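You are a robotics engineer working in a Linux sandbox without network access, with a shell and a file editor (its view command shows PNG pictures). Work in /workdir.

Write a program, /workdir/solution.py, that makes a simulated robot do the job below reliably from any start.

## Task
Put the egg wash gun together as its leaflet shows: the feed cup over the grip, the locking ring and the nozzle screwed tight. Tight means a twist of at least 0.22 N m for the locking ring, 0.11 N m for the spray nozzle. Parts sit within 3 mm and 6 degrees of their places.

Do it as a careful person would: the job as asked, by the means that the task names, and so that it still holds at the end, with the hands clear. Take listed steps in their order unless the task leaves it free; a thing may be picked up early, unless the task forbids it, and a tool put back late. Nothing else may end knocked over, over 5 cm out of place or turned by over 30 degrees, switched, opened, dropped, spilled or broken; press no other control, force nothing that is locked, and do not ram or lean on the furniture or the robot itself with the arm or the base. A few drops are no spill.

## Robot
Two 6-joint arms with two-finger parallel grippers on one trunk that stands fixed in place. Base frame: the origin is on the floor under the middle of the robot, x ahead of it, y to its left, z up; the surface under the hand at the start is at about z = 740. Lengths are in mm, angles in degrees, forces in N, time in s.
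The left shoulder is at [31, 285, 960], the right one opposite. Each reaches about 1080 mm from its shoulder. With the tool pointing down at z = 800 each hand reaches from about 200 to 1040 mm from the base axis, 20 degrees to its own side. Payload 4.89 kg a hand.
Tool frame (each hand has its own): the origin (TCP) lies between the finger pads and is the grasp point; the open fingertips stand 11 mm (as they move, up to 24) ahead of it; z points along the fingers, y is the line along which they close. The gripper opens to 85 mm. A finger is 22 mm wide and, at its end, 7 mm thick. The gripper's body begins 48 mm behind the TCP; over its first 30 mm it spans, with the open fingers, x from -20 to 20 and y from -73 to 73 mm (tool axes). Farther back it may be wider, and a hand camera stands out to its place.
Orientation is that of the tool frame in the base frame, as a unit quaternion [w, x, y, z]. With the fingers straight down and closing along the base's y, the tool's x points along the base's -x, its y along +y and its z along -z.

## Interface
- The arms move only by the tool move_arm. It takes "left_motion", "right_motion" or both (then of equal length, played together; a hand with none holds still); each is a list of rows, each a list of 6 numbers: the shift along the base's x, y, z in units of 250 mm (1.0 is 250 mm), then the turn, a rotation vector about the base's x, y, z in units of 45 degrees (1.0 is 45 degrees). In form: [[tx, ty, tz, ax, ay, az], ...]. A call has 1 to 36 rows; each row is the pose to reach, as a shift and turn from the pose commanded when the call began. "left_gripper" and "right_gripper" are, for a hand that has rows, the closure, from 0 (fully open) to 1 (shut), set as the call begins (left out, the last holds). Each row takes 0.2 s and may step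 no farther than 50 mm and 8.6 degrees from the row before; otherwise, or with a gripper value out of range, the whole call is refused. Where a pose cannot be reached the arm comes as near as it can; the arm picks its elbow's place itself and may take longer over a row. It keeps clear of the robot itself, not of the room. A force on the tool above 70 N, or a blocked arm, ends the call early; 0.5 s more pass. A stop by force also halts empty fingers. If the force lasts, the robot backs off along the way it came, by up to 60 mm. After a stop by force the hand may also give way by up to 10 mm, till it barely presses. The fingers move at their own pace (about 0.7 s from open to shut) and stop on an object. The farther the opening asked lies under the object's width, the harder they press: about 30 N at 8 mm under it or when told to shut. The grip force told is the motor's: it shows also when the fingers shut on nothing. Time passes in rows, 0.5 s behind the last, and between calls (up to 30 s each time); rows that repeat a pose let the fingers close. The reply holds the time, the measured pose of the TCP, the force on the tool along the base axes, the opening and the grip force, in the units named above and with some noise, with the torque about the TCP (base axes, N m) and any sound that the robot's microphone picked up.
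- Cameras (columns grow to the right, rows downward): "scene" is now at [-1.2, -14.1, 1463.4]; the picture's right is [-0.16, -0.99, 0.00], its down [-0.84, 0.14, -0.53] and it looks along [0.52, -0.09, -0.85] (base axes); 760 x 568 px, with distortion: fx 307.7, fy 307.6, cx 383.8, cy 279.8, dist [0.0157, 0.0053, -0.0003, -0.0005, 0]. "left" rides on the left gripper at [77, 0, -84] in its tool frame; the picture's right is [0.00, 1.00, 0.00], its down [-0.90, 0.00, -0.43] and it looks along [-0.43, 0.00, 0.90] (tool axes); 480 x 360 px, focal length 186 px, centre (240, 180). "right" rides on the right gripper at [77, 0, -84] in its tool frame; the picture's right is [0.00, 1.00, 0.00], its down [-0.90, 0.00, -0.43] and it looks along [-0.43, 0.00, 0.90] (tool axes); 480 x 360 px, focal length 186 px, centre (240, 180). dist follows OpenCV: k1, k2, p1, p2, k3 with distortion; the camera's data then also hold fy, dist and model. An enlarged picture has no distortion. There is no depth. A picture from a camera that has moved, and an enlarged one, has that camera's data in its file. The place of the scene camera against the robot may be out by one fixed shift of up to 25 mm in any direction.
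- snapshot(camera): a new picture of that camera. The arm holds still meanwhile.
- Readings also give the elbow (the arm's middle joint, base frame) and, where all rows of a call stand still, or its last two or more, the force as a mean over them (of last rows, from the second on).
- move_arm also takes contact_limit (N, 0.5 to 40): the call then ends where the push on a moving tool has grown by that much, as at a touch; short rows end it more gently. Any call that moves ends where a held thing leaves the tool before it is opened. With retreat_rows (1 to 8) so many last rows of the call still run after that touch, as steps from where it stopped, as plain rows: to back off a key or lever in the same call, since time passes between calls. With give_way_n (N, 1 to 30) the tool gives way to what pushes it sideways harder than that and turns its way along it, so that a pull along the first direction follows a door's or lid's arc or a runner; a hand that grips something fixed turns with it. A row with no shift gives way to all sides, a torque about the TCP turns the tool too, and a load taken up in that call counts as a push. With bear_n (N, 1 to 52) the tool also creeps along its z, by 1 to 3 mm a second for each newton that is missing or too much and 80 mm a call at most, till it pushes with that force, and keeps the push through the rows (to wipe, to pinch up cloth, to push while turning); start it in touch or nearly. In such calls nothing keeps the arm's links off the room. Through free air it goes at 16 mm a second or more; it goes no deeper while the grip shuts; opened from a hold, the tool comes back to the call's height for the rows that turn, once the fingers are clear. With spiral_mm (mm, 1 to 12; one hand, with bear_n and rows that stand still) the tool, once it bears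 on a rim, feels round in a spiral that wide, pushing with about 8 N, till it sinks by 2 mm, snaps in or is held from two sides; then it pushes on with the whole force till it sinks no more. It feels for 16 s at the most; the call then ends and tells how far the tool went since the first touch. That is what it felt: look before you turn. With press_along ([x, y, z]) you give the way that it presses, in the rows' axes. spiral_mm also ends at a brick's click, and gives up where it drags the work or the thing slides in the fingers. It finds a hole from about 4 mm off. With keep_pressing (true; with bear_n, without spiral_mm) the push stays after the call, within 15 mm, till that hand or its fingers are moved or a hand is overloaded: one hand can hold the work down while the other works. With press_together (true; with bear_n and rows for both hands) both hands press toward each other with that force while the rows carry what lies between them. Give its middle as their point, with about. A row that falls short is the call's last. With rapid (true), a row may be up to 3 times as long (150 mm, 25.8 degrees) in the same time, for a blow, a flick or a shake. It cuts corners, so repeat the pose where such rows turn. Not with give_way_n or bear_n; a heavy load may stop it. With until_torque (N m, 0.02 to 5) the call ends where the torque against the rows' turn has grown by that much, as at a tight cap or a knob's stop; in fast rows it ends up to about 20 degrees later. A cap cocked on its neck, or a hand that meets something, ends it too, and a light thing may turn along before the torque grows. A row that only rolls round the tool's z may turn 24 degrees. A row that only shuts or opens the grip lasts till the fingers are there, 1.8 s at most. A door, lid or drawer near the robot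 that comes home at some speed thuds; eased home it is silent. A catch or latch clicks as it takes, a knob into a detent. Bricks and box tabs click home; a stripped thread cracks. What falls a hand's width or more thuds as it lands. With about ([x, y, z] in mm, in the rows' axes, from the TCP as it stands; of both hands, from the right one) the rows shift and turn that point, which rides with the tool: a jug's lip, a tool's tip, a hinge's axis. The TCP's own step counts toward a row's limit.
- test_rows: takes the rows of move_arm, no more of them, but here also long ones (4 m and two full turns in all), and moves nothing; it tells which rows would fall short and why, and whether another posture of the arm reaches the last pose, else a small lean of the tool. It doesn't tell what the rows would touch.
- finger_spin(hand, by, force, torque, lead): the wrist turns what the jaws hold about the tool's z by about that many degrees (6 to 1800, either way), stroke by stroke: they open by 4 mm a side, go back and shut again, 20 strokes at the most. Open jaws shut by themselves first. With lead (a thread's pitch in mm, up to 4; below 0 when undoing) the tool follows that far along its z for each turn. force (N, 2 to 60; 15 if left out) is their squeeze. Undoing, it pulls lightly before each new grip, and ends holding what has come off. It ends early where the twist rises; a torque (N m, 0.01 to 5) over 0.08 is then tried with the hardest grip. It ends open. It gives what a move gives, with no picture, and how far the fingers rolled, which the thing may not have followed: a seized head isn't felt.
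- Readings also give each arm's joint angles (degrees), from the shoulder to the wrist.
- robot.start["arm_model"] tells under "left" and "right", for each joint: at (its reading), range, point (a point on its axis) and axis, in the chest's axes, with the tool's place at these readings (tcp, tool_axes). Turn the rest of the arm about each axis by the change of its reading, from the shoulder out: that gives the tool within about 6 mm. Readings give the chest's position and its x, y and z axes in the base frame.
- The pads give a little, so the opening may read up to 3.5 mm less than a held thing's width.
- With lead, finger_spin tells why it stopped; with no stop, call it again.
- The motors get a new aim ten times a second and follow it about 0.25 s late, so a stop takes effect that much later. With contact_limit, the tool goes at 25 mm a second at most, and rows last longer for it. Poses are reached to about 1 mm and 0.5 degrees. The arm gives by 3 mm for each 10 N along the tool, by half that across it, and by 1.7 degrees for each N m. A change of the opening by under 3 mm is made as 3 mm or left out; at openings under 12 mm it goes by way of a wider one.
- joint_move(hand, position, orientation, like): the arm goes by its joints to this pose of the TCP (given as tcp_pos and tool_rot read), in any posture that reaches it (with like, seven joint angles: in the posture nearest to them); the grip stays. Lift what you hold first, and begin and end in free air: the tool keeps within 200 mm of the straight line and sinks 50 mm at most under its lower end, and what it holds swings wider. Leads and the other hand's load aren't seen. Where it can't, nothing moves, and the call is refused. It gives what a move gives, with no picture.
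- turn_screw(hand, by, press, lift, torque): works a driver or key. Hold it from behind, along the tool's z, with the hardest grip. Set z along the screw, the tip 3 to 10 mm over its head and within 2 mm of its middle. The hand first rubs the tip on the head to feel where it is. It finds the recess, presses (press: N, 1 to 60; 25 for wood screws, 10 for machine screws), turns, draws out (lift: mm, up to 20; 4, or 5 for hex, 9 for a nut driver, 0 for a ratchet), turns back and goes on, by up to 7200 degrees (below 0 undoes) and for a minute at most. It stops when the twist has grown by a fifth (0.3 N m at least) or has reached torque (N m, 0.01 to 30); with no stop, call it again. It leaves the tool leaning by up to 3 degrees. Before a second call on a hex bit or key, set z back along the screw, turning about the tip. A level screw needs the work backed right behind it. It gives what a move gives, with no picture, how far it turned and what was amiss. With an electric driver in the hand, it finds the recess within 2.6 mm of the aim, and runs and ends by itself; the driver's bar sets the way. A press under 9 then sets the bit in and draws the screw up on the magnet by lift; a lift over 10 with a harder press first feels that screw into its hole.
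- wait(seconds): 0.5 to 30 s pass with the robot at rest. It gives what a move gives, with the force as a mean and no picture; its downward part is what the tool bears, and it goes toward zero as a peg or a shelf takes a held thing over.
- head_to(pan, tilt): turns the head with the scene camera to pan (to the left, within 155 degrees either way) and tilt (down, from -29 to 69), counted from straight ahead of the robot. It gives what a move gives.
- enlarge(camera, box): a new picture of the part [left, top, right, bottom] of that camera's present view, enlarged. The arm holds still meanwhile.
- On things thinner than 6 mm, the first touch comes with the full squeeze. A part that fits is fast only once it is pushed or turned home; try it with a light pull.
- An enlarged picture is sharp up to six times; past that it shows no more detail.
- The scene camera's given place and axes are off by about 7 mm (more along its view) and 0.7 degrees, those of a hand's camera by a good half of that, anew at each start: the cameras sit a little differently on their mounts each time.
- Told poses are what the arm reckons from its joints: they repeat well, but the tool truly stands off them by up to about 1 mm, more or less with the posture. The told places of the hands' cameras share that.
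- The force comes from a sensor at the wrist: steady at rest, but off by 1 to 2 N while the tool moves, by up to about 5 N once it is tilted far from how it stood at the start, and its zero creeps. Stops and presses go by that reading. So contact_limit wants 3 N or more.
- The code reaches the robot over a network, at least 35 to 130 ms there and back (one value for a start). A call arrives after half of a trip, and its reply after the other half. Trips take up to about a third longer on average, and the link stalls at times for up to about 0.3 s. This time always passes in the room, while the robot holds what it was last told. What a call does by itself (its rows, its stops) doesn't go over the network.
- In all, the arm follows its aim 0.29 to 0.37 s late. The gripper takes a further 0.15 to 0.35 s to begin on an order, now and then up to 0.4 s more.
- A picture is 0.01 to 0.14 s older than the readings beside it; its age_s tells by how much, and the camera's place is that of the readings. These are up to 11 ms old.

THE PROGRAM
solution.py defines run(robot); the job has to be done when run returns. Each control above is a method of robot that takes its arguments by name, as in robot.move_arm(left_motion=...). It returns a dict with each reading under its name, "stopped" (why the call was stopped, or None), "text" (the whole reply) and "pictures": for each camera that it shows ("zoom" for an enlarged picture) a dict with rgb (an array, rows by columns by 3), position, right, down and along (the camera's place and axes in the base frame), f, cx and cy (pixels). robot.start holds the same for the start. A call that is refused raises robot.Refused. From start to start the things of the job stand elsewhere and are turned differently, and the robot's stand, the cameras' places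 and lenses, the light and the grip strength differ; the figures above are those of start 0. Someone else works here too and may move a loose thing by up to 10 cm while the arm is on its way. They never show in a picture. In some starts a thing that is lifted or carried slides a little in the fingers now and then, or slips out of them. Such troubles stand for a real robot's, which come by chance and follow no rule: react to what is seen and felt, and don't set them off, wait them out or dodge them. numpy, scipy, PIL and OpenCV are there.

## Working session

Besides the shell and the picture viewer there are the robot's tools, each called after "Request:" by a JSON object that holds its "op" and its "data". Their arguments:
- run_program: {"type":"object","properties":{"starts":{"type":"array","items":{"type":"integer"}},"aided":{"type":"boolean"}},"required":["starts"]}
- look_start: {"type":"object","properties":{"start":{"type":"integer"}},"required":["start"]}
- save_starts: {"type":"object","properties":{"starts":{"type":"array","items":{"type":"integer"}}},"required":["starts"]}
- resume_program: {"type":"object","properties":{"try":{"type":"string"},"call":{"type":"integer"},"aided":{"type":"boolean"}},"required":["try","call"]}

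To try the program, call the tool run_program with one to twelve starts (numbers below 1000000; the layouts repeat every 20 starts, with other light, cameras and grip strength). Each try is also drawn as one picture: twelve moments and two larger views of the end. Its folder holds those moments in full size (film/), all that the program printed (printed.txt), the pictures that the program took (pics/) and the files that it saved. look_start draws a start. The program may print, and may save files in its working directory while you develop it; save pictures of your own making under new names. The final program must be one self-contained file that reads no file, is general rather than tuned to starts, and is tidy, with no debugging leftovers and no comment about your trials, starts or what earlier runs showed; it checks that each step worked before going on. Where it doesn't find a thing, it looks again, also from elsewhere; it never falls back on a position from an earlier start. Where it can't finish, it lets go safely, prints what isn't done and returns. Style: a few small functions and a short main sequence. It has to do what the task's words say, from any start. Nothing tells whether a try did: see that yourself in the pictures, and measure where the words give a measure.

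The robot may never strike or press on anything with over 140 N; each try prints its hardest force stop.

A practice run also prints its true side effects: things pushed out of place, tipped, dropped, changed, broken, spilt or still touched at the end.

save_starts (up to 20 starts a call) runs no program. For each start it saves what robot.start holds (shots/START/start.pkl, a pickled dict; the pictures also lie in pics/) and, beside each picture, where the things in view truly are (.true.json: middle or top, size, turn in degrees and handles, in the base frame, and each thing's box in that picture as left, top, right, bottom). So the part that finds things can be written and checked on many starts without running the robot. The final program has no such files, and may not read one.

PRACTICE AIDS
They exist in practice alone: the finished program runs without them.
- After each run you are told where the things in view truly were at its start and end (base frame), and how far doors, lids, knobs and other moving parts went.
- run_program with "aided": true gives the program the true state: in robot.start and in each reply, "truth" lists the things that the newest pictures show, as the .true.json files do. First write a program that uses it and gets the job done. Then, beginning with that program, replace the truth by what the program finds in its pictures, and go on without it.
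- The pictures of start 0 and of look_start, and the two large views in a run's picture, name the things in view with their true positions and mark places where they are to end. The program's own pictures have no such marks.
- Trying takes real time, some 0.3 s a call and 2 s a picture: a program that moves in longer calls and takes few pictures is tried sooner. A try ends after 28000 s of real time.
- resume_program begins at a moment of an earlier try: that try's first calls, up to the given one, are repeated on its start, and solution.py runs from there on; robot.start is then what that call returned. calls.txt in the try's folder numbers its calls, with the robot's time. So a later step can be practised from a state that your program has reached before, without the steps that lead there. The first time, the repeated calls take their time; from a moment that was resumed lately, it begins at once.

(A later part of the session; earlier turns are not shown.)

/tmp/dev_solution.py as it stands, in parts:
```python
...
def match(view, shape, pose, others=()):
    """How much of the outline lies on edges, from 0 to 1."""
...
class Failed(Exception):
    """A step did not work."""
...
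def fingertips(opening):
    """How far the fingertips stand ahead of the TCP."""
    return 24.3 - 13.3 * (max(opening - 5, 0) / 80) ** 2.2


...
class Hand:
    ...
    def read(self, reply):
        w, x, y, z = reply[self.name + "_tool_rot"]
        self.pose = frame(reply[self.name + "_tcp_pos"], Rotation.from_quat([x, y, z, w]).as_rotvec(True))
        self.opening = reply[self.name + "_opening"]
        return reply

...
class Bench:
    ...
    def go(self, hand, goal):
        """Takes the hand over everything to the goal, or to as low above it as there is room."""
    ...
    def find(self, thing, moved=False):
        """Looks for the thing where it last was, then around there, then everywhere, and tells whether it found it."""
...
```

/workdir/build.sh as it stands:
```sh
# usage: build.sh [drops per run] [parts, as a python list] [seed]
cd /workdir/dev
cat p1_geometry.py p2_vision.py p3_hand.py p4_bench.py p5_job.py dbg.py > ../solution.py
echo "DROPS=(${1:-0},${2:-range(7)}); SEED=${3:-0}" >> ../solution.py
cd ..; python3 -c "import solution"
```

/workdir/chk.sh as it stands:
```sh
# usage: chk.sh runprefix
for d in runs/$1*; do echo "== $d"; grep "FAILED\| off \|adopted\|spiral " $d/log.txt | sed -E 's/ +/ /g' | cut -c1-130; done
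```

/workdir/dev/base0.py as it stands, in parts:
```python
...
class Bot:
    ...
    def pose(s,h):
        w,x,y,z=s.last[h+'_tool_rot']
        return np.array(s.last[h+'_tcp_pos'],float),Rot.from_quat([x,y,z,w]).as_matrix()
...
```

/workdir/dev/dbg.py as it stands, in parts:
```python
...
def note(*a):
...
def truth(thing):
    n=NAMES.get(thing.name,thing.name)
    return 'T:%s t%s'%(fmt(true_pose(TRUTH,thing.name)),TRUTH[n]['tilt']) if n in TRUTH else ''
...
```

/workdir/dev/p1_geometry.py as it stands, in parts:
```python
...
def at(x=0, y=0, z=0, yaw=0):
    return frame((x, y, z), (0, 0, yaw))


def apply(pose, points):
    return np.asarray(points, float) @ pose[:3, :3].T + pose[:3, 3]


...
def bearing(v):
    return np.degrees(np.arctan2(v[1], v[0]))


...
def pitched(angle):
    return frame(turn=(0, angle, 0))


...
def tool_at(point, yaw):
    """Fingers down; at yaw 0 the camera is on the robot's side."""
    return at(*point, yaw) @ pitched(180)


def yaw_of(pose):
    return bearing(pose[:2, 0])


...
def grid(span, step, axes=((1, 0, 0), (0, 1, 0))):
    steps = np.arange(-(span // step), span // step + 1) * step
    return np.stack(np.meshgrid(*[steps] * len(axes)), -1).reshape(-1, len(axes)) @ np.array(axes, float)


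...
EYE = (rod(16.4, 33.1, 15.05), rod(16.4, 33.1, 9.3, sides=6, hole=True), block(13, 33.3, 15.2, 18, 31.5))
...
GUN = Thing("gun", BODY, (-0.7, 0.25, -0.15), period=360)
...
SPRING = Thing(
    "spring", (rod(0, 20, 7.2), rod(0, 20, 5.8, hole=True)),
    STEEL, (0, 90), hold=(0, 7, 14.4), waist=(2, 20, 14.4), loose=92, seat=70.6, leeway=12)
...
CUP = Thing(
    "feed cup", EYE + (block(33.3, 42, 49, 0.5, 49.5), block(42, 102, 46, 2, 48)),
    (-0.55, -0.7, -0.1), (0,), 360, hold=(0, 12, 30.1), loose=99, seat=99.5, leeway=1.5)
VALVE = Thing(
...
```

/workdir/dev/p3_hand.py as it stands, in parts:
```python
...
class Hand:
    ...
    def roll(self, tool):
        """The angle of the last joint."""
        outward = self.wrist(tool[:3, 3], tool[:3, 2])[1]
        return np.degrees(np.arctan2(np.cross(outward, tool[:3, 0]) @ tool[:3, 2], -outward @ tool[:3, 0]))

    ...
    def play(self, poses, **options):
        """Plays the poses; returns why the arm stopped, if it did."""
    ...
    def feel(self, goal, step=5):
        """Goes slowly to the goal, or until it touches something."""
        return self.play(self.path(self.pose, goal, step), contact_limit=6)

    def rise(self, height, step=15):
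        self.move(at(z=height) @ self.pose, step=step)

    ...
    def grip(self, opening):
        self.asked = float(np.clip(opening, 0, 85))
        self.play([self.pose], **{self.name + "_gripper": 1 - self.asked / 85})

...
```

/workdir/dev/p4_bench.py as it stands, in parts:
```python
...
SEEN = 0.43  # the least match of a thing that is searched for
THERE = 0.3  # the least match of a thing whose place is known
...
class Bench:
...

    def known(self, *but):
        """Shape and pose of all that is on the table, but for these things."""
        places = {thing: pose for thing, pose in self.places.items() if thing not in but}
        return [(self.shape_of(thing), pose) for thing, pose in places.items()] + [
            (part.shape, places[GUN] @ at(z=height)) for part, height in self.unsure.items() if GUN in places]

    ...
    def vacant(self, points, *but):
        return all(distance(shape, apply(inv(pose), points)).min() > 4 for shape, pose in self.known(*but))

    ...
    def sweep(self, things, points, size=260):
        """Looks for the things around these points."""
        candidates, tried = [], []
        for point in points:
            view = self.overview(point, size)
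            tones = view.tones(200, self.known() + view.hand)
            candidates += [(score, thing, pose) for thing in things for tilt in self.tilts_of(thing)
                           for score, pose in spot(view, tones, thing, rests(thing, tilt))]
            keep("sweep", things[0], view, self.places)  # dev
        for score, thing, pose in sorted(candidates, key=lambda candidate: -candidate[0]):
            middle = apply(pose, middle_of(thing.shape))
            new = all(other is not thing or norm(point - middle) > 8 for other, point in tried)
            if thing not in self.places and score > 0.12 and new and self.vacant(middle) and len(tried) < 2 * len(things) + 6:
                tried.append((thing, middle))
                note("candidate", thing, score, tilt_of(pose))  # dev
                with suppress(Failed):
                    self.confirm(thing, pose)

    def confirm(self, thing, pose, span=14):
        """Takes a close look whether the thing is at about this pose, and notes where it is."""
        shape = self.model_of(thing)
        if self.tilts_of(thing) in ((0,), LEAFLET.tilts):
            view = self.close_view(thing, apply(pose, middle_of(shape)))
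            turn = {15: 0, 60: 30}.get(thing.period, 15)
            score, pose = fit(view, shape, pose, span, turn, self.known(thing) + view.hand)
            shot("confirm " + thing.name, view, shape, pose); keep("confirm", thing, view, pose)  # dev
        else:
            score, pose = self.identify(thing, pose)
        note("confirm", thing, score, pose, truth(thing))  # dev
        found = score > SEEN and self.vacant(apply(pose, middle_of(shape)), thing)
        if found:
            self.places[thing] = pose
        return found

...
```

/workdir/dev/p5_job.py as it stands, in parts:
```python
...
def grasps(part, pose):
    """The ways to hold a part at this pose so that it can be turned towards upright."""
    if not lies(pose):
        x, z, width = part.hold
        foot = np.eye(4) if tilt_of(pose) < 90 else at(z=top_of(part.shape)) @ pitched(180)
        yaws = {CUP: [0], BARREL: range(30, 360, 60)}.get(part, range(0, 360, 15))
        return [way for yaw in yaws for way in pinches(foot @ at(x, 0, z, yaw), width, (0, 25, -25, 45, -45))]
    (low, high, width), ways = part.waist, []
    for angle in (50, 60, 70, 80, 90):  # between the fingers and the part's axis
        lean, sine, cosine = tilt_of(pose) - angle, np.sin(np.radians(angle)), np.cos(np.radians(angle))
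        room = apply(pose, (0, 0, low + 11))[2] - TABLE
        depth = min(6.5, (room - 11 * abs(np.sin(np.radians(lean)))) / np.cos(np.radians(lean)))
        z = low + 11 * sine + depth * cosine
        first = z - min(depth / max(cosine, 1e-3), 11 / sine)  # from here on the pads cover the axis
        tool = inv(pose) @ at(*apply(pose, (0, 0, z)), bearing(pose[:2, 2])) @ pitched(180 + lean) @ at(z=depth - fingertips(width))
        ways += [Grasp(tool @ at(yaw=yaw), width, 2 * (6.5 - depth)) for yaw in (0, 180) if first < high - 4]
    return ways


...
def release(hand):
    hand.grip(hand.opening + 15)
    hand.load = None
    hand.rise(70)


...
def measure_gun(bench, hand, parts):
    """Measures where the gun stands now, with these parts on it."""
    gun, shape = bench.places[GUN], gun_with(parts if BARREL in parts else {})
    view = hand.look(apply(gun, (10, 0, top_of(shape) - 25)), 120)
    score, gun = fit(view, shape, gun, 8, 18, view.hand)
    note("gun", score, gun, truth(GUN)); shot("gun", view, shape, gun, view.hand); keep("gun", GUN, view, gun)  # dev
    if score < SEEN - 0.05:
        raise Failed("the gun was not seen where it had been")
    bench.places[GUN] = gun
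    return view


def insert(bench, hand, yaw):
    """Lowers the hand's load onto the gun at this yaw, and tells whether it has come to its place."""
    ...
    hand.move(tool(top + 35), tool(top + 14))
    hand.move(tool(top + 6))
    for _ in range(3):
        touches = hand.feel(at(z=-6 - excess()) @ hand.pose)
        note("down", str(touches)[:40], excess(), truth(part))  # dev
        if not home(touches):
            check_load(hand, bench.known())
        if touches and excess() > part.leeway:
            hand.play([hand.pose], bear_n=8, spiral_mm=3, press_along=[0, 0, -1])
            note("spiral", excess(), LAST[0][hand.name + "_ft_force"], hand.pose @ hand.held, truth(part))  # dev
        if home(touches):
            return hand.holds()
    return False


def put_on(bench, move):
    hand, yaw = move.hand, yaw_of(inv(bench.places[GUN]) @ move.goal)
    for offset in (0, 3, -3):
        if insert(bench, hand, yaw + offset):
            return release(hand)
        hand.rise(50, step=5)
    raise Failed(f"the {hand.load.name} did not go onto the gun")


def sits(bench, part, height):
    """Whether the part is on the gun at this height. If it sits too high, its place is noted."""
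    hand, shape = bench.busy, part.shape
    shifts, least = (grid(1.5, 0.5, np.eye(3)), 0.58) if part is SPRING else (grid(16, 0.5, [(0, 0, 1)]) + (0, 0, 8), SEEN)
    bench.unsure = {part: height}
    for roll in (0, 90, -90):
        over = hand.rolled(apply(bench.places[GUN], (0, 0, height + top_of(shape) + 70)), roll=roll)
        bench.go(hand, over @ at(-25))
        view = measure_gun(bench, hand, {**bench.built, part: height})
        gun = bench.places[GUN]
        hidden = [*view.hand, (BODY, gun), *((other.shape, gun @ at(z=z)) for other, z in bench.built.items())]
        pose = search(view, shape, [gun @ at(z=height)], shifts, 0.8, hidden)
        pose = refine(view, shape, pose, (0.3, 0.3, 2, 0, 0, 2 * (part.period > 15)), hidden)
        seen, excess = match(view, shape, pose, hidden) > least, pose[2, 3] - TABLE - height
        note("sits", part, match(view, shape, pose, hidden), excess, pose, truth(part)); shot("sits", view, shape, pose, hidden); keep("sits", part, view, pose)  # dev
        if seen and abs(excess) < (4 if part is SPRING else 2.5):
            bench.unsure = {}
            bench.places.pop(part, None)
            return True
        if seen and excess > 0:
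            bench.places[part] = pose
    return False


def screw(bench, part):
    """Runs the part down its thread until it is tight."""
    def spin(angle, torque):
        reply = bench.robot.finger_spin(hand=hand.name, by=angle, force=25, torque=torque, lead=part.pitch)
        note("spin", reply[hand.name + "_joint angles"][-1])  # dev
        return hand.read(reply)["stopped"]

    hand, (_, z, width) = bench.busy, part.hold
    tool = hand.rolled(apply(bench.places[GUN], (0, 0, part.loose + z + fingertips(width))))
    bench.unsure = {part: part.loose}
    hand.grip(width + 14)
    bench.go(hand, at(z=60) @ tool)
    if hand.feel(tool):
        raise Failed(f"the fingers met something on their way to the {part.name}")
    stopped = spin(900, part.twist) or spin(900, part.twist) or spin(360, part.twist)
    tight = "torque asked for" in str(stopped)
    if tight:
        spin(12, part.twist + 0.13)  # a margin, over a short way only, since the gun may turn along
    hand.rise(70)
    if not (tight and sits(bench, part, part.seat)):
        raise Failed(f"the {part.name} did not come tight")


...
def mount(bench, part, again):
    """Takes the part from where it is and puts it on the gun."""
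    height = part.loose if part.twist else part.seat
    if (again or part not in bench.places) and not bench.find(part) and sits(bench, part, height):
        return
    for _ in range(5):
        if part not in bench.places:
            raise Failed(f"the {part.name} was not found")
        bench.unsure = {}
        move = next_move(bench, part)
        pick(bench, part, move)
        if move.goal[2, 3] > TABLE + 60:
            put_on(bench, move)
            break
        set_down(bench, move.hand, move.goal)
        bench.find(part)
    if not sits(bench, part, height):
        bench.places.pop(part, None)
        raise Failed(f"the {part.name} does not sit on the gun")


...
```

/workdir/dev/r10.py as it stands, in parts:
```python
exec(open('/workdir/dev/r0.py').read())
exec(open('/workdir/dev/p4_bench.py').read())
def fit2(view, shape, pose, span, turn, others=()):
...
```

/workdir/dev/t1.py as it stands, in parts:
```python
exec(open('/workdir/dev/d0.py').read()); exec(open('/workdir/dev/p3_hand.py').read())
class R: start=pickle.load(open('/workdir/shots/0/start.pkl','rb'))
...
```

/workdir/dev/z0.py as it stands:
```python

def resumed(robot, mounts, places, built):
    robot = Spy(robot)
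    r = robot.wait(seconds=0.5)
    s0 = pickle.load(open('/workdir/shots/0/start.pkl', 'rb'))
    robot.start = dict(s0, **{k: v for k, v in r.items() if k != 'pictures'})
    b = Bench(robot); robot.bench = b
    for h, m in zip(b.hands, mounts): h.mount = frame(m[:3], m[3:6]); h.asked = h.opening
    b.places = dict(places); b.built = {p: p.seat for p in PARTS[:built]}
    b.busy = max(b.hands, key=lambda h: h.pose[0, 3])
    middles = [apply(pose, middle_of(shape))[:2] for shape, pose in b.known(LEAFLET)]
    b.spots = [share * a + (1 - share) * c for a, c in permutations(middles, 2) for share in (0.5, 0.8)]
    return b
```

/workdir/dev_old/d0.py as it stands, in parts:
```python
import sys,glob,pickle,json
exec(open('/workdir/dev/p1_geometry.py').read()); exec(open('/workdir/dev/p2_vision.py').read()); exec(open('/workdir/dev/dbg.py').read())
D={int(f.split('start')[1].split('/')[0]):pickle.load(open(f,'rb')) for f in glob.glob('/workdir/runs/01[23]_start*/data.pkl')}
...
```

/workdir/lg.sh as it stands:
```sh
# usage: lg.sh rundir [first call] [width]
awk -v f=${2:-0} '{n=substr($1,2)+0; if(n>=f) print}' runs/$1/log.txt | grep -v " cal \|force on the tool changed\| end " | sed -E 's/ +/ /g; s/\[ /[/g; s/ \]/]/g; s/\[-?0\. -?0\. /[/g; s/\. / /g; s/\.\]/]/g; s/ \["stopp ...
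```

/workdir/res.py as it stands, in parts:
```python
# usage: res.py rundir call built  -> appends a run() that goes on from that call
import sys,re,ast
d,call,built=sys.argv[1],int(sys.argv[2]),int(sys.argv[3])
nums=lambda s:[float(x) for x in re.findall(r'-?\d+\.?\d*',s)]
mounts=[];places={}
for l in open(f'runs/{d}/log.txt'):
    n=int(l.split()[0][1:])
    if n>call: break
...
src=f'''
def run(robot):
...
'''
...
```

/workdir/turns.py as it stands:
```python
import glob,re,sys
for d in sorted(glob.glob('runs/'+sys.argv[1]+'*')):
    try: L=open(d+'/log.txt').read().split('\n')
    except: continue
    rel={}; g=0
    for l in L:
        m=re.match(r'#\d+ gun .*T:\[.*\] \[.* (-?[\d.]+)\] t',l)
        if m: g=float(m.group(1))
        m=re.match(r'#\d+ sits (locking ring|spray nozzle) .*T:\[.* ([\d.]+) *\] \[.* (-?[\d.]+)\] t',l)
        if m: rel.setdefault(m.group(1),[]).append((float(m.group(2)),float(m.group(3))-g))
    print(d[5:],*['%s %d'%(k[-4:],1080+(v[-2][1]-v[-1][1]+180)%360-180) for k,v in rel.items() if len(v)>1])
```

```bash
cd /workdir; python3 - <<'E'
def sub(f,a,b):
    s=open(f).read(); assert s.count(a)==1,(f,a,s.count(a)); open(f,'w').write(s.replace(a,b))
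sub('dev/p4_bench.py','''    def known(self, *but):''','''    def least_match(self, thing):
        """A part that is not yet in its place spoils the gun's match."""
        return THERE if thing is GUN and self.unsure else SEEN

    def known(self, *but):''')
sub('dev/p4_bench.py','found = score > SEEN and self.vacant','found = score > self.least_match(thing) and self.vacant')
sub('dev/p5_job.py','    if score < SEEN - 0.05:\n        raise Failed("the gun was','    if score < bench.least_match(GUN) - 0.05:\n        raise Failed("the gun was')
sub('dev/p4_bench.py','''            if thing not in self.places and score > 0.12 and new and self.vacant(middle) and len(tried) < 2 * len(things) + 6:
''','''            likely = score > 0.12 and self.vacant(middle) and len(tried) < 2 * len(things) + 6
            if thing not in self.places and new and likely:
''')
sub('dev/p5_job.py','''        tool = inv(pose) @ at(*apply(pose, (0, 0, z)), bearing(pose[:2, 2])) @ pitched(180 + lean) @ at(z=depth - fingertips(width))
''','''        place = inv(pose) @ at(*apply(pose, (0, 0, z)), bearing(pose[:2, 2]))
        tool = place @ pitched(180 + lean) @ at(z=depth - fingertips(width))
''')
sub('dev/p5_job.py','''    shifts, least = (grid(1.5, 0.5, np.eye(3)), 0.58) if part is SPRING else (grid(16, 0.5, [(0, 0, 1)]) + (0, 0, 8), SEEN)
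''','''    shifts, least = grid(16, 0.5, [(0, 0, 1)]) + (0, 0, 8), SEEN
    if part is SPRING:  # its outline is much like that of the mouth around it
        shifts, least = grid(1.5, 0.5, np.eye(3)), 0.58
''')
E
sh build.sh
```

```text
(no output)
```

Request:
{"op": "run_program", "data": {"starts": [130,131,132,133,134,135,136,137,138,139], "aided": true}}

```text
start 130: the program ran to its end; ended at 1022 s after 318 calls; force stops 0; side effects: none; picture: runs/053_start130/film.png
truly, at the start (base frame, mm): spray gun body middle [485.0, -15.0, 786.0], turned -90.0 degrees; gun piston middle [272.0, 24.0, 766.0], turned -37.0 degrees; piston spring middle [580.0, 25.0, 750.0], turned 35.0 degrees; pump barrel middle [366.0, 208.0, 776.0], turned 119.0 degrees; feed cup middle [502.0, -182.0, 765.0], turned -156.0 degrees; swirl valve middle [612.0, 211.0, 748.0], turned 136.0 degrees; locking ring middle [370.0, 123.0, 751.0], turned 52.0 degrees; spray nozzle middle [392.0, 26.0, 754.0], turned -72.0 degrees; leaflet middle [748.0, 4.0, 873.0], turned -93.0 degrees; cube tin middle [565.0, -560.0, 767.0], turned -90.0 degrees; cube tin middle [665.0, -560.0, 767.0], turned -90.0 degrees
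truly, at the end (base frame, mm): spray gun body middle [478.0, -13.0, 786.0], turned -98.0 degrees; piston spring middle [486.0, 46.0, 821.0], turned 160.0 degrees; pump barrel middle [486.0, 47.0, 853.0], turned 143.0 degrees; feed cup middle [481.0, 2.0, 863.0], turned -97.0 degrees; swirl valve middle [486.0, 47.0, 893.0], turned 128.0 degrees; locking ring middle [486.0, 47.0, 830.0], turned 22.0 degrees; spray nozzle middle [486.0, 47.0, 896.0], turned 103.0 degrees; cube tin middle [565.0, -652.0, 767.0], turned -90.0 degrees; cube tin middle [565.0, -560.0, 767.0], turned -90.0 degrees; frozen plain dough roll middle [545.0, -775.0, 764.0], turned -90.0 degrees

start 131: the program ran to its end; ended at 2313 s after 909 calls; force stops 0; side effects: gun cup on the floor; picture: runs/053_start131/film.png
truly, at the start (base frame, mm): spray gun body middle [488.0, 150.0, 786.0], turned 178.0 degrees; gun piston middle [385.0, 231.0, 766.0], turned 142.0 degrees; piston spring middle [438.0, 9.0, 750.0], turned -141.0 degrees; pump barrel middle [474.0, 318.0, 776.0], turned 80.0 degrees; feed cup middle [375.0, -190.0, 765.0], turned 82.0 degrees; swirl valve middle [492.0, 17.0, 748.0], turned 113.0 degrees; locking ring middle [536.0, 292.0, 751.0], turned -93.0 degrees; spray nozzle middle [448.0, 79.0, 754.0], turned -175.0 degrees; leaflet middle [792.0, 8.0, 873.0], turned -84.0 degrees
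truly, at the end (base frame, mm): spray gun body middle [488.0, 151.0, 786.0], turned 177.0 degrees; gun piston middle [548.0, 149.0, 832.0], turned -174.0 degrees; piston spring middle [548.0, 149.0, 821.0], turned -141.0 degrees; pump barrel middle [548.0, 149.0, 853.0], turned 58.0 degrees; feed cup middle [434.0, -81.0, 25.0], turned 151.0 degrees; swirl valve middle [492.0, 17.0, 748.0], turned 113.0 degrees; locking ring middle [548.0, 149.0, 830.0], turned -122.0 degrees; spray nozzle middle [448.0, 79.0, 754.0], turned -175.0 degrees; frozen plain dough roll middle [595.0, -725.0, 764.0], turned -90.0 degrees; cube tin middle [615.0, -602.0, 767.0], turned -90.0 degrees
Not done (the feed cup was not found): feed cup, swirl valve, spray nozzle

start 132: the program ran to its end; ended at 983 s after 320 calls; force stops 0; side effects: none; picture: runs/053_start132/film.png
truly, at the start (base frame, mm): spray gun body middle [557.0, -136.0, 786.0], turned -106.0 degrees; gun piston middle [551.0, 21.0, 766.0], turned 114.0 degrees; piston spring middle [387.0, 106.0, 750.0], turned 104.0 degrees; pump barrel middle [379.0, -7.0, 776.0], turned 92.0 degrees; feed cup middle [539.0, -339.0, 765.0], turned -61.0 degrees; swirl valve middle [445.0, -144.0, 748.0], turned 154.0 degrees; locking ring middle [499.0, 114.0, 751.0], turned 124.0 degrees; spray nozzle middle [441.0, 252.0, 754.0], turned -3.0 degrees; leaflet middle [822.0, -10.0, 873.0], turned -107.0 degrees
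truly, at the end (base frame, mm): spray gun body middle [539.0, -125.0, 786.0], turned -124.0 degrees; gun piston middle [572.0, -75.0, 832.0], turned 51.0 degrees; pump barrel middle [572.0, -75.0, 853.0], turned 56.0 degrees; feed cup middle [548.0, -113.0, 863.0], turned -124.0 degrees; swirl valve middle [572.0, -75.0, 893.0], turned 166.0 degrees; locking ring middle [572.0, -75.0, 830.0], turned 73.0 degrees; spray nozzle middle [572.0, -75.0, 896.0], turned 118.0 degrees

start 133: the program ran to its end; ended at 907 s after 295 calls; force stops 0; side effects: none; picture: runs/053_start133/film.png
truly, at the start (base frame, mm): spray gun body middle [561.0, 34.0, 786.0], turned 112.0 degrees; gun piston middle [436.0, 43.0, 766.0], turned 47.0 degrees; piston spring middle [553.0, 307.0, 750.0], turned -131.0 degrees; pump barrel middle [371.0, 219.0, 776.0], turned 54.0 degrees; feed cup middle [419.0, -208.0, 765.0], turned 115.0 degrees; swirl valve middle [586.0, 180.0, 748.0], turned 42.0 degrees; locking ring middle [466.0, 232.0, 751.0], turned -39.0 degrees; spray nozzle middle [387.0, -36.0, 754.0], turned 2.0 degrees; leaflet middle [788.0, 103.0, 873.0], turned -93.0 degrees
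truly, at the end (base frame, mm): spray gun body middle [548.0, 29.0, 786.0], turned 120.0 degrees; gun piston middle [578.0, -23.0, 832.0], turned 32.0 degrees; piston spring middle [578.0, -23.0, 821.0], turned -151.0 degrees; pump barrel middle [578.0, -23.0, 853.0], turned 60.0 degrees; feed cup middle [556.0, 16.0, 863.0], turned 120.0 degrees; swirl valve middle [578.0, -23.0, 893.0], turned -15.0 degrees; locking ring middle [578.0, -23.0, 830.0], turned -68.0 degrees; spray nozzle middle [578.0, -23.0, 896.0], turned -121.0 degrees; cube tin middle [615.0, -602.0, 767.0], turned -90.0 degrees

start 134: the program ran to its end; ended at 1150 s after 356 calls; force stops 0; side effects: none; picture: runs/053_start134/film.png
truly, at the start (base frame, mm): spray gun body middle [396.0, 12.0, 786.0], turned 166.0 degrees; gun piston middle [391.0, 259.0, 766.0], turned -11.0 degrees; piston spring middle [663.0, 219.0, 750.0], turned -139.0 degrees; pump barrel middle [361.0, 165.0, 776.0], turned 123.0 degrees; feed cup middle [460.0, -154.0, 765.0], turned 46.0 degrees; swirl valve middle [339.0, -204.0, 748.0], turned -76.0 degrees; locking ring middle [551.0, 166.0, 751.0], turned -56.0 degrees; spray nozzle middle [547.0, 0.0, 754.0], turned -168.0 degrees; leaflet middle [744.0, -81.0, 873.0], turned -79.0 degrees
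truly, at the end (base frame, mm): spray gun body middle [396.0, 6.0, 786.0], turned 169.0 degrees; piston spring middle [455.0, -6.0, 821.0], turned -175.0 degrees; feed cup middle [411.0, 3.0, 863.0], turned 169.0 degrees; locking ring middle [455.0, -5.0, 830.0], turned -83.0 degrees; spray nozzle middle [455.0, -5.0, 896.0], turned 155.0 degrees; cube tin middle [615.0, -652.0, 767.0], turned -90.0 degrees; cube tin middle [615.0, -560.0, 767.0], turned -90.0 degrees

start 135: the program ran to its end; ended at 1016 s after 335 calls; force stops 0; side effects: none; picture: runs/053_start135/film.png
truly, at the start (base frame, mm): spray gun body middle [684.0, -6.0, 786.0], turned -82.0 degrees; gun piston middle [434.0, 34.0, 766.0], turned -49.0 degrees; piston spring middle [715.0, 132.0, 750.0], turned -167.0 degrees; pump barrel middle [601.0, 220.0, 776.0], turned 125.0 degrees; feed cup middle [558.0, -258.0, 765.0], turned -166.0 degrees; swirl valve middle [498.0, 12.0, 748.0], turned -28.0 degrees; locking ring middle [436.0, -24.0, 751.0], turned 97.0 degrees; spray nozzle middle [599.0, 70.0, 754.0], turned -161.0 degrees; leaflet middle [865.0, 29.0, 873.0], turned -88.0 degrees; cube tin middle [715.0, -560.0, 767.0], turned -90.0 degrees
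truly, at the end (base frame, mm): spray gun body middle [699.0, -56.0, 786.0], turned -85.0 degrees; gun piston middle [694.0, 4.0, 832.0], turned 17.0 degrees; piston spring middle [694.0, 4.0, 821.0], turned 164.0 degrees; pump barrel middle [694.0, 4.0, 853.0], turned 156.0 degrees; feed cup middle [699.0, -41.0, 863.0], turned -84.0 degrees; swirl valve middle [695.0, 3.0, 893.0], turned -23.0 degrees; locking ring middle [694.0, 4.0, 830.0], turned 76.0 degrees; spray nozzle middle [694.0, 4.0, 896.0], turned 66.0 degrees

start 136: the program ran to its end; ended at 1189 s after 387 calls; force stops 0; side effects: none; picture: runs/053_start136/film.png
truly, at the start (base frame, mm): spray gun body middle [371.0, 92.0, 786.0], turned -179.0 degrees; gun piston middle [475.0, 3.0, 766.0], turned -98.0 degrees; piston spring middle [380.0, -132.0, 750.0], turned -167.0 degrees; pump barrel middle [561.0, 160.0, 776.0], turned 142.0 degrees; feed cup middle [362.0, -334.0, 765.0], turned 62.0 degrees; swirl valve middle [255.0, -56.0, 748.0], turned 105.0 degrees; locking ring middle [284.0, 193.0, 751.0], turned -136.0 degrees; spray nozzle middle [548.0, 25.0, 754.0], turned -65.0 degrees; leaflet middle [735.0, -31.0, 873.0], turned -82.0 degrees; cube tin middle [565.0, -560.0, 767.0], turned -90.0 degrees; cube tin middle [665.0, -560.0, 767.0], turned -90.0 degrees
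truly, at the end (base frame, mm): spray gun body middle [371.0, 113.0, 786.0], turned 164.0 degrees; gun piston middle [429.0, 97.0, 832.0], turned -101.0 degrees; piston spring middle [428.0, 97.0, 821.0], turned -168.0 degrees; pump barrel middle [429.0, 97.0, 853.0], turned 105.0 degrees; feed cup middle [386.0, 109.0, 863.0], turned 165.0 degrees; locking ring middle [429.0, 97.0, 830.0], turned -154.0 degrees; spray nozzle middle [429.0, 97.0, 896.0], turned 162.0 degrees; cube tin middle [565.0, -652.0, 767.0], turned -90.0 degrees; cube tin middle [565.0, -560.0, 767.0], turned -90.0 degrees; frozen plain dough roll middle [545.0, -775.0, 764.0], turned -90.0 degrees

start 137: the program ran to its end; ended at 1021 s after 325 calls; force stops 0; side effects: none; picture: runs/053_start137/film.png
truly, at the start (base frame, mm): spray gun body middle [629.0, 94.0, 786.0], turned -89.0 degrees; gun piston middle [420.0, 239.0, 766.0], turned 70.0 degrees; piston spring middle [558.0, 81.0, 750.0], turned -164.0 degrees; pump barrel middle [563.0, 333.0, 776.0], turned 40.0 degrees; feed cup middle [594.0, -98.0, 765.0], turned 54.0 degrees; swirl valve middle [433.0, 44.0, 748.0], turned -1.0 degrees; locking ring middle [716.0, 186.0, 751.0], turned 13.0 degrees; spray nozzle middle [781.0, 341.0, 754.0], turned 27.0 degrees
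truly, at the end (base frame, mm): spray gun body middle [598.0, 159.0, 786.0], turned -95.0 degrees; gun piston middle [603.0, 219.0, 832.0], turned 67.0 degrees; piston spring middle [603.0, 218.0, 821.0], turned 173.0 degrees; pump barrel middle [603.0, 218.0, 853.0], turned 25.0 degrees; feed cup middle [599.0, 174.0, 863.0], turned -95.0 degrees; swirl valve middle [602.0, 219.0, 893.0], turned 24.0 degrees; locking ring middle [603.0, 218.0, 830.0], turned -33.0 degrees; spray nozzle middle [603.0, 218.0, 896.0], turned 151.0 degrees

start 138: the program ran to its end; ended at 894 s after 291 calls; force stops 0; side effects: none; picture: runs/053_start138/film.png
truly, at the start (base frame, mm): spray gun body middle [702.0, -62.0, 786.0], turned -54.0 degrees; gun piston middle [556.0, 241.0, 766.0], turned -46.0 degrees; piston spring middle [573.0, 115.0, 750.0], turned 149.0 degrees; pump barrel middle [425.0, 9.0, 776.0], turned -74.0 degrees; feed cup middle [527.0, -85.0, 765.0], turned -73.0 degrees; swirl valve middle [586.0, 203.0, 748.0], turned -44.0 degrees; locking ring middle [648.0, 128.0, 751.0], turned 89.0 degrees; spray nozzle middle [404.0, 151.0, 754.0], turned 9.0 degrees; leaflet middle [913.0, 122.0, 873.0], turned -38.0 degrees
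truly, at the end (base frame, mm): spray gun body middle [699.0, -63.0, 786.0], turned -58.0 degrees; gun piston middle [667.0, -12.0, 832.0], turned -45.0 degrees; piston spring middle [667.0, -12.0, 821.0], turned 137.0 degrees; pump barrel middle [667.0, -12.0, 853.0], turned -59.0 degrees; feed cup middle [690.0, -50.0, 863.0], turned -59.0 degrees; swirl valve middle [667.0, -12.0, 893.0], turned -57.0 degrees; locking ring middle [667.0, -12.0, 830.0], turned 34.0 degrees; spray nozzle middle [667.0, -12.0, 896.0], turned 161.0 degrees

start 139: the program ran to its end; ended at 1037 s after 324 calls; force stops 0; side effects: none; picture: runs/053_start139/film.png
truly, at the start (base frame, mm): spray gun body middle [591.0, 99.0, 786.0], turned -100.0 degrees; gun piston middle [458.0, 128.0, 766.0], turned -11.0 degrees; piston spring middle [630.0, 260.0, 750.0], turned 80.0 degrees; pump barrel middle [480.0, -46.0, 776.0], turned -147.0 degrees; feed cup middle [489.0, -139.0, 765.0], turned -160.0 degrees; swirl valve middle [676.0, 256.0, 748.0], turned 13.0 degrees; locking ring middle [454.0, 71.0, 751.0], turned -81.0 degrees; spray nozzle middle [542.0, 349.0, 754.0], turned -145.0 degrees; cube tin middle [665.0, -460.0, 767.0], turned -90.0 degrees; leaflet middle [843.0, 148.0, 873.0], turned -103.0 degrees
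truly, at the end (base frame, mm): spray gun body middle [587.0, 101.0, 786.0], turned -101.0 degrees; gun piston middle [598.0, 160.0, 832.0], turned 70.0 degrees; piston spring middle [598.0, 160.0, 821.0], turned 29.0 degrees; pump barrel middle [599.0, 160.0, 853.0], turned -101.0 degrees; feed cup middle [590.0, 116.0, 863.0], turned -101.0 degrees; swirl valve middle [598.0, 160.0, 893.0], turned -13.0 degrees; locking ring middle [598.0, 160.0, 830.0], turned -79.0 degrees; spray nozzle middle [599.0, 160.0, 896.0], turned -4.0 degrees
```

```bash
cd /workdir; p=$(ls runs | tail -1 | cut -c1-3); sh chk.sh $p | grep -v " off " | cut -c1-100; python3 turns.py $p
```

```text
== runs/053_start130
#175 spiral 0.42 [-0.5, 0.2, 0.0] [484.54 45.07 816.92] [-0.99 0.88 30.13] T:[485. 46. 817.] [ 0. 0.
== runs/053_start131
#115 adopted
#118 FAILED the piston did not come up with the fingers
#190 adopted
#195 spiral -5.87 [-3.8, -1.8, 6.5] [548.94 148.04 810.63] [-0.18 0.04 -0.51] T:[548. 149. 817.] [ 0
#197 adopted
#248 FAILED stopped in row 7 (right hand): the held thing left the tool; the commanded pose is now t
#317 FAILED the feed cup was not found
#395 FAILED the feed cup was not found
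#463 FAILED the feed cup was not found
#537 FAILED the feed cup was not found
#605 FAILED the feed cup was not found
#685 FAILED the feed cup was not found
#756 FAILED the feed cup was not found
#835 FAILED the feed cup was not found
#906 FAILED the feed cup was not found
== runs/053_start132
#182 spiral 0.23 [5.6, -0.2, 5.2] [570.31 -76.08 816.73] [-0.01 -1.31 15.01] T:[570. -76. 817.] [ 0.
#228 FAILED the feed cup was no longer there
#300 adopted
#305 spiral 0.33 [0.2, -1.8, -0.6] [573.14 -76.74 883.33] [ -0.26 -0.72 -65.6 ] T:[572. -76. 883.] [
== runs/053_start133
#256 spiral -0.49 [-1.3, 1.1, 1.1] [579.05 -22.87 883.81] [ -0.03 -0.77 -47.44] T:[580. -23. 884.] [
== runs/053_start134
#132 spiral -1.19 [1.3, -2.3, 7.0] [455.77 -5.17 805.01] [ -0.14 -0.47 -44.61] T:[456. -5. 806.] [ 0
#177 spiral -0.20 [-1.2, -1.0, 0.9] [455.87 -5.68 816.3 ] [ 0.2 0.16 -13.32] T:[456. -6. 817.] [ 0. 
#231 adopted
#236 spiral 1.30 [-6.0, -2.3, 8.5] [453.62 -6.25 840.3 ] [ 1.07 0.66 170.16] T:[454.26 -5.22 839. ] 
#278 FAILED the spray nozzle slipped in the fingers
== runs/053_start135
#34 FAILED the views of the gun's mouth did not agree
#207 spiral 13.31 [0.9, 2.5, 5.8] [690.26 -0.05 829.81] [ 0.41 -0.44 33.85] T:[691. 0. 830.] [ 0. 0.
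#210 spiral -0.57 [-0.3, -0.5, 1.1] [691.09 0.69 815.93] [-2.07 -0.25 34.88] T:[691. 3. 817.] [ 0. 0
#272 spiral 0.60 [-0.4, -0.5, 3.0] [692.75 0.04 839.6 ] [ -0.15 0.21 -89.18] T:[693.22 1.69 840. ] [
#320 spiral 0.89 [2.1, -2.8, 1.5] [692.75 2.85 883.89] [ 0.26 -1.02 -119.18] T:[693. 4. 883.] [ 0. 0
== runs/053_start136
#178 spiral 0.30 [6.6, -3.8, 6.9] [429.97 94.32 816.8 ] [-0.64 -0.64 2.72] T:[430. 94. 816.] [ 0. 0.
#223 FAILED the fingers met something on their way to the feed cup
#258 spiral 0.60 [0.6, -0.5, 0.2] [429.14 96.16 839.6 ] [ 0.13 0.07 172.64] T:[430.26 95.78 840. ] [
#277 FAILED stopped in row 13 (left hand): the held thing left the tool; the commanded pose is now t
#373 spiral -1.09 [-0.3, 1.0, 8.5] [429.91 96.87 881.91] [ 0.55 -0.81 -9.01] T:[429. 97. 883.] [ 0. 
== runs/053_start137
#122 FAILED the gun was not seen where it had been
#203 spiral -0.38 [0.2, -0.4, 2.2] [600.79 219.85 816.12] [ 0.49 -1.23 30. ] T:[600. 219. 817.] [ 0.
== runs/053_start138
#232 spiral 0.90 [2.2, 1.1, -0.5] [665.96 -13.23 839.9 ] [ 0.5 -0.82 -60.06] T:[665.65 -13.29 840. ]
#273 adopted
== runs/053_start139
#171 spiral -0.70 [0.0, -0.4, 0.6] [601.11 159.05 815.8 ] [ 0.06 -0.27 80.27] T:[601. 159. 817.] [ -
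#224 adopted
#262 FAILED the fingers did not close on the spray nozzle
053_start130 ring 1096 zzle 1078
053_start131 ring 1090
053_start132 ring 1096 zzle 1077
053_start133 ring 1093 zzle 1080
053_start134 ring 1094 zzle 1077
053_start135 ring 1091 zzle 1073
053_start136 ring 1098 zzle 1079
053_start137 ring 1091 zzle 1080
053_start138 ring 1091 zzle 1072
053_start139 ring 1097 zzle 1072
```

```bash
cd /workdir; d=053_start131; sh lg.sh $d 232 200 | head -12; sed -n '244,250p' runs/$d/calls.txt; ls runs/$d | grep "^o2[345]"; ls runs/$d/pics | grep "^24[5-9]\|^25[0-5]"; python3 - <<'E'
import pickle,glob
for f in sorted(glob.glob('/workdir/runs/053_start131/k2[4-6]*.pkl'))[:4]:
    T=pickle.load(open(f,'rb'))[4]; print(f[-18:],T['feed cup']['centre'],T['feed cup']['tilt'])
E
```

```text
#235 gun 0.58 [547.9 148.3] [177.1] T:[547.9 147.8] [177] t0
#235 sits locking ring 0.71 -0.08 [547.8 148.1 819.4] [177.1] T:[548 149 820] [-122] t0
#235 pick feed cup 238.8 right tilt 0 roll 73 width 30.1 put tilt 0 roll 138
#241 hover feed cup 0.67 [369.3 -233.8 739.5] [82.9] T:[368.7 -234.2] [82] t0
#244 gripped 30.0 17.3 [0.24 -0.03 0.84]
#246 load feed cup 0.49 30.0 [0.48 -0.54 -0.21] x0.7 t0.7 exp [369.1 -234.0 750.7] [0 0.13 82.9] T:[369.5 -234.3 751] [83] t0
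#248 move_arm stopped in row 7 (right hand): the held thing left the tool; the commanded pose is now the measured one ['heard: thud', 'stopped in row 7 (right hand): the held thing left the tool; the 
#248 FAILED stopped in row 7 (right hand): the held thing left the tool; the commanded pose is now the measured one
#249 move_arm None ['heard: thud']
#253 confirm gun 0.62 [547.4 148] [177.1] T:[547.9 147.8] [177] t0
#287 candidate feed cup 0.44 0.00
#291 confirm feed cup 0.16 [246.4 64.9 739.5] [104.9] T:[473.1 -102.6 -1] [151] t90
244 701.2 s move_arm
245 703.3 s move_arm
246 703.5 s enlarge
247 705.8 s move_arm
248 707.9 s move_arm
249 710.9 s move_arm
250 712.9 s move_arm
o235_gun.jpg
o235_sits.jpg
o241_hover.jpg
o246_load.jpg
o253_confirm_gun.jpg
246_zoom.json
246_zoom.png
252_zoom.json
252_zoom.png
255_zoom.json
255_zoom.png
131/k241_hover.pkl [375.0, -190.0, 765.0] 0
t131/k246_load.pkl [375.0, -190.0, 776.0] 0
1/k253_confirm.pkl [434.0, -81.0, 25.0] 90
131/k256_sweep.pkl [434.0, -81.0, 25.0] 90
```

View /workdir/runs/053_start131/film.png

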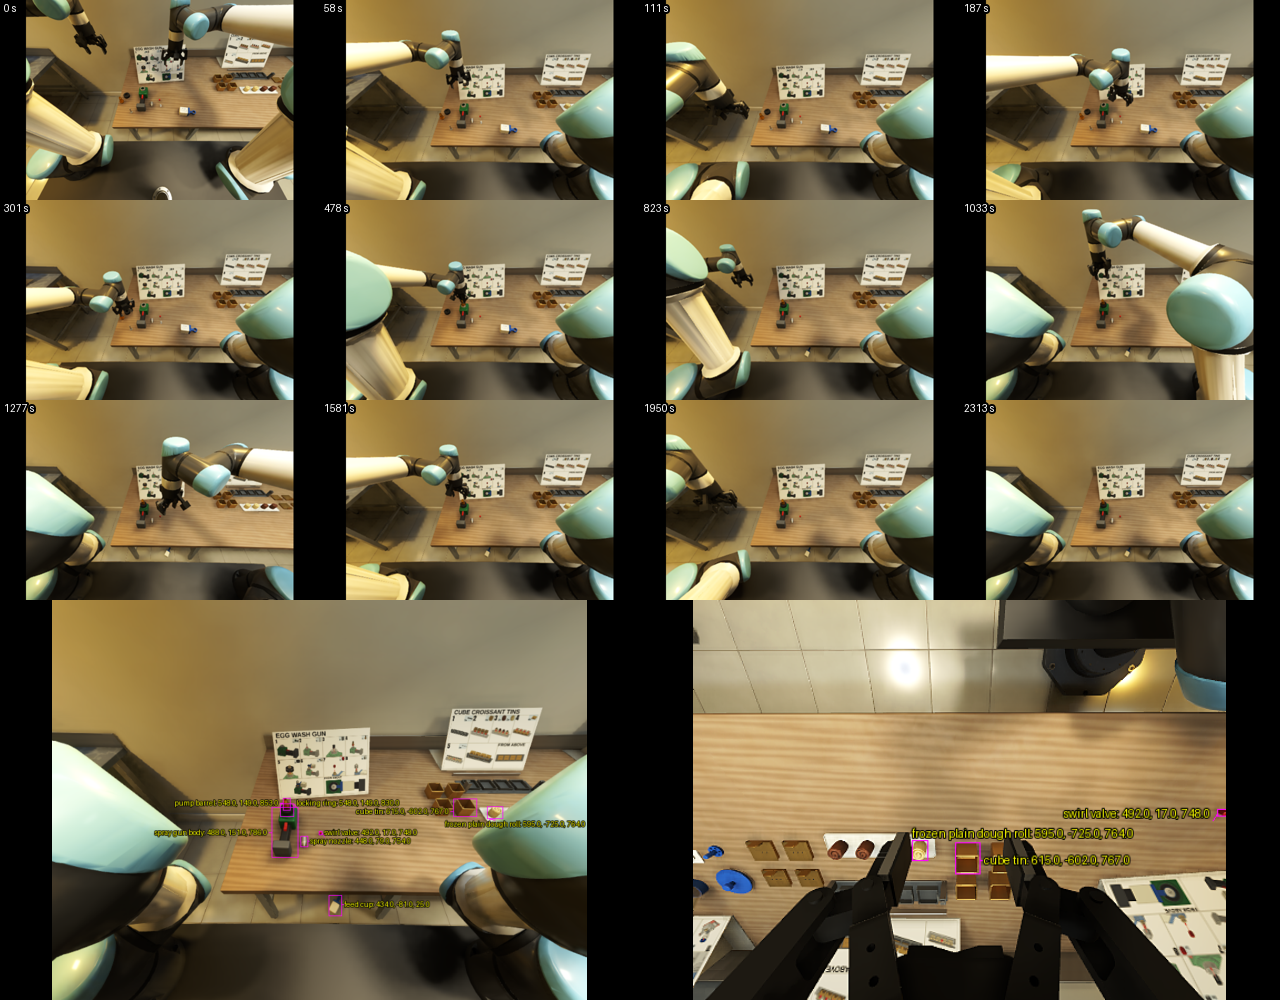

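```bash
cd /workdir; python3 - <<'E'
def sub(f,a,b):
    s=open(f).read(); assert s.count(a)==1,(f,a,s.count(a)); open(f,'w').write(s.replace(a,b))
sub('dev/p1_geometry.py','hold=(0, 12, 30.1), loose=99, seat=99.5, leeway=1.5','hold=(66, 14, 49), loose=99, seat=99.5, leeway=4')
sub('dev/p5_job.py','''            hand.play([hand.pose], bear_n=8, spiral_mm=3, press_along=[0, 0, -1])
            note("spiral"''','''            hand.wiggle_down()
            note("spiral"''')
sub('dev/p3_hand.py','''    def rise(self, height''','''    def wiggle_down(self):
        """Presses down, feeling round for a way past an edge."""
        self.play([self.pose], bear_n=8, spiral_mm=3, press_along=[0, 0, -1])

    def rise(self, height''')
sub('dev/p5_job.py','''def sits(bench, part, height):''','''def reach_round(bench, part, tool, width):
    """Lowers the open fingers to this pose around a part on the gun."""
    hand = bench.busy
    bench.unsure = {part: part.loose}
    hand.grip(width + 14)
    bench.go(hand, at(z=60) @ tool)
    if hand.feel(tool):
        raise Failed(f"the fingers met something on their way to the {part.name}")


def press_cup_home(bench):
    """Pushes the cup down by its eye, which can jam on the barrel while the bottle is held."""
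    hand, gun, eye = bench.busy, bench.places[GUN], EYE[0]
    point = apply(gun, (0, 0, CUP.seat + eye.z0 + 4 + fingertips(2 * eye.r0)))
    tool = min((tool_at(point, yaw_of(gun) + turn) for turn in (0, 180)), key=lambda tool: abs(hand.roll(tool)))
    reach_round(bench, CUP, tool, 2 * eye.r0)
    hand.grip(2 * eye.r0 - 9)
    hand.wiggle_down()
    note("pressed", hand.opening, (hand.pose - tool)[:3, 3], truth(CUP))  # dev
    release(hand)


def sits(bench, part, height):''')
sub('dev/p5_job.py','''    bench.unsure = {part: part.loose}
    hand.grip(width + 14)
    bench.go(hand, at(z=60) @ tool)
    if hand.feel(tool):
        raise Failed(f"the fingers met something on their way to the {part.name}")
    stopped =''','''    reach_round(bench, part, tool, width)
    stopped =''')
sub('dev/p5_job.py','''        if insert(bench, hand, yaw + offset):
            return release(hand)
''','''        if insert(bench, hand, yaw + offset):
            release(hand)
            return
''')
sub('dev/p5_job.py','''        bench.find(part)
    if not sits(bench, part, height):''','''        bench.find(part)
    if part is CUP:
        press_cup_home(bench)
    if not sits(bench, part, height):''')
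E
sh build.sh; python3 res.py 047_start127 238 4 "b.busy=b.hands[1]; b.places.pop(CUP); b.places[GUN]=at(576,-61.6,740,-113.8); press_cup_home(b); print(sits(b,CUP,CUP.seat))"
```

```text
(no output)
```

Request:
{"op": "resume_program", "data": {"try": "047_start127", "call": 238, "aided": true}}

```text
start 127: the program ran to its end; ended at 712 s after 16 calls; force stops 0; side effects: none; picture: runs/054_start127/film.png
truly, at the start (base frame, mm): spray gun body middle [563.0, -122.0, 786.0], turned -103.0 degrees; gun piston middle [572.0, 136.0, 766.0], turned 24.0 degrees; piston spring middle [658.0, 134.0, 750.0], turned -137.0 degrees; pump barrel middle [369.0, -10.0, 776.0], turned 123.0 degrees; feed cup middle [406.0, -219.0, 765.0], turned 72.0 degrees; swirl valve middle [456.0, -55.0, 748.0], turned 98.0 degrees; locking ring middle [411.0, 92.0, 751.0], turned 36.0 degrees; spray nozzle middle [505.0, 97.0, 754.0], turned 61.0 degrees; leaflet middle [797.0, 11.0, 873.0], turned -92.0 degrees
truly, at the end (base frame, mm): spray gun body middle [551.0, -117.0, 786.0], turned -115.0 degrees; pump barrel middle [576.0, -63.0, 853.0], turned 126.0 degrees; feed cup middle [558.0, -103.0, 868.0], turned -114.0 degrees; swirl valve middle [456.0, -55.0, 748.0], turned 98.0 degrees; locking ring middle [576.0, -63.0, 830.0], turned 15.0 degrees; spray nozzle middle [505.0, 97.0, 754.0], turned 61.0 degrees; leaflet middle [797.0, 11.0, 873.0], turned -92.0 degrees
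False
```

```bash
cd /workdir; d=$(ls runs | tail -1); sh lg.sh $d 0 270 | head -30; sh build.sh; python3 res.py 053_start131 235 4 "fasten(b,CUP)"
```

```text
#0 todo {}
#7 move_arm stopped in row 3 (right hand): it sank and bears again, or is held from two sides; the commanded pose is now the measured one ['the right tool went since the first touch: [0.2, 0.5, -4.2]', 'stopped in row 3 (right hand): it sank and bears again, or is held 
#7 pressed 29.6 [0.6 0.7 -5.2] T:[576.1 -62.1 837] [-114] t6
#11 gun 0.42 [576.2 -61.8] [-110.9] T:[576.3 -62.6] [-115] t0
#11 sits feed cup 0.44 6.9 [576.2 -62.0 846.4] [-111.3] T:[576.1 -62.1 837] [-114] t5
#13 gun 0.43 [576.3 -61.7] [-114.6] T:[576.3 -62.6] [-115] t0
#13 sits feed cup 0.51 5.9 [576.2 -61.7 845.4] [-114.1] T:[576.1 -62.1 837] [-114] t5
#16 gun 0.50 [576.1 -61.6] [-115.4] T:[576.3 -62.6] [-115] t0
#16 sits feed cup 0.59 6.9 [576.0 -61.7 846.4] [-115.9] T:[576.1 -62.1 837] [-114] t5
```

Request:
{"op": "resume_program", "data": {"try": "053_start131", "call": 235, "aided": true}}

```text
start 131: the program ran to its end; ended at 787 s after 36 calls; force stops 0; side effects: none; picture: runs/055_start131/film.png
truly, at the start (base frame, mm): spray gun body middle [488.0, 150.0, 786.0], turned 178.0 degrees; gun piston middle [385.0, 231.0, 766.0], turned 142.0 degrees; piston spring middle [438.0, 9.0, 750.0], turned -141.0 degrees; pump barrel middle [474.0, 318.0, 776.0], turned 80.0 degrees; feed cup middle [375.0, -190.0, 765.0], turned 82.0 degrees; swirl valve middle [492.0, 17.0, 748.0], turned 113.0 degrees; locking ring middle [536.0, 292.0, 751.0], turned -93.0 degrees; spray nozzle middle [448.0, 79.0, 754.0], turned -175.0 degrees; leaflet middle [792.0, 8.0, 873.0], turned -84.0 degrees
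truly, at the end (base frame, mm): spray gun body middle [485.0, 149.0, 786.0], turned 179.0 degrees; gun piston middle [545.0, 147.0, 832.0], turned -173.0 degrees; piston spring middle [545.0, 148.0, 821.0], turned -139.0 degrees; pump barrel middle [545.0, 148.0, 853.0], turned 59.0 degrees; feed cup middle [501.0, 148.0, 863.0], turned 179.0 degrees; swirl valve middle [492.0, 17.0, 748.0], turned 113.0 degrees; locking ring middle [545.0, 148.0, 830.0], turned -121.0 degrees; spray nozzle middle [448.0, 79.0, 754.0], turned -175.0 degrees; leaflet middle [792.0, 8.0, 873.0], turned -84.0 degrees
```

```bash
cd /workdir; d=$(ls runs | tail -1); sh lg.sh $d 0 170 | head -40
```

```text
#0 todo {}
#1 pick feed cup 238.5 right tilt 0 roll 63 width 49 put tilt 0 roll 134
#8 hover feed cup 0.67 [369.5 -234.1 739.5] [82.9] T:[368.7 -234.2] [82] t0
#11 gripped 49.1 17.8 [-0.36 0.04 -0.03]
#13 load feed cup 0.61 49.1 [0.3 -0.37 -0.08] x0.5 t-0.0 exp [368.6 -234.0 750.9] [-0.13 -0.13 82.9] T:[368.5 -234.3 751] [83] t0
#17 gun 0.55 [547.8 148.4] [177.6] T:[547.9 147.8] [177] t0
#19 load feed cup 0.45 49.1 [0.09 -0.21 -14.7] x1.9 t2.2 exp [547.7 148.2 923.3] [0.19 -0.07 177.5] T:[547.6 149.4 897] [178] t3
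#19 adopted
#22 down stopped in row 13 (right hand): the forc 5.1 T:[548.6 149.4 836] [178] t3
#23 load feed cup 0.39 48.8 [-0.15] x0.0 t-0.0 exp [546.4 148.8 844.1] [0.86 0.18 177.5] T:[548.6 149.4 836] [178] t3
#24 move_arm None ['the right tool went since the first touch: [-3.9, 0.3, -1.7]']
#24 off right [477.5 152.4 892.5] [179.7 -1.6 -3.0] [481.8 152.1 895.1] [179.6 -3.9 -4.3] roll 135.3 3
#24 spiral 3.4 [-3.7, -5.3, 7.5] [542.8 150.8 842.4] [-0.39 0.14 179.0] T:[545.6 151.2 834] [179] t4
#26 off right [477.4 153.9 958.8] [179.6 -0.9 -2.8] [477.5 153 963] [179.6 -1.6 -2.8] roll 136.3 8
#32 move_arm stopped in row 3 (right hand): it sank and bears again, or is held from two sides; the commanded pose is now the measured one ['the right tool went since the
#32 pressed 30.0 [-0.78 -1.3 -1.5] T:[544.6 147.2 840] [179] t0
#36 gun 0.44 [545.5 147.3] [179.9] T:[544.9 147.9] [179] t0
#36 sits feed cup 0.48 0.50 [545.4 147.3 840] [-179.7] T:[545.6 147.2 835] [179] t3
```

```bash
cd /workdir; python3 - <<'E'
def sub(f,a,b):
    s=open(f).read(); assert s.count(a)==1,(f,a,s.count(a)); open(f,'w').write(s.replace(a,b))
sub('dev/p3_hand.py','''    def wiggle_down(self):''','''    def wiggle_down(self, force):''')
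sub('dev/p3_hand.py','bear_n=8,','bear_n=force,')
sub('dev/p5_job.py','''            hand.wiggle_down()
''','''            hand.wiggle_down(8)
''')
sub('dev/p5_job.py','''    hand.wiggle_down()
''','''    hand.wiggle_down(22)
''')
E
sh build.sh; python3 res.py 047_start127 238 4 "b.busy=b.hands[1]; b.places.pop(CUP); b.places[GUN]=at(576,-61.6,740,-113.8); press_cup_home(b); print(sits(b,CUP,CUP.seat)); press_cup_home(b); print(sits(b,CUP,CUP.seat))"
```

```text
(no output)
```

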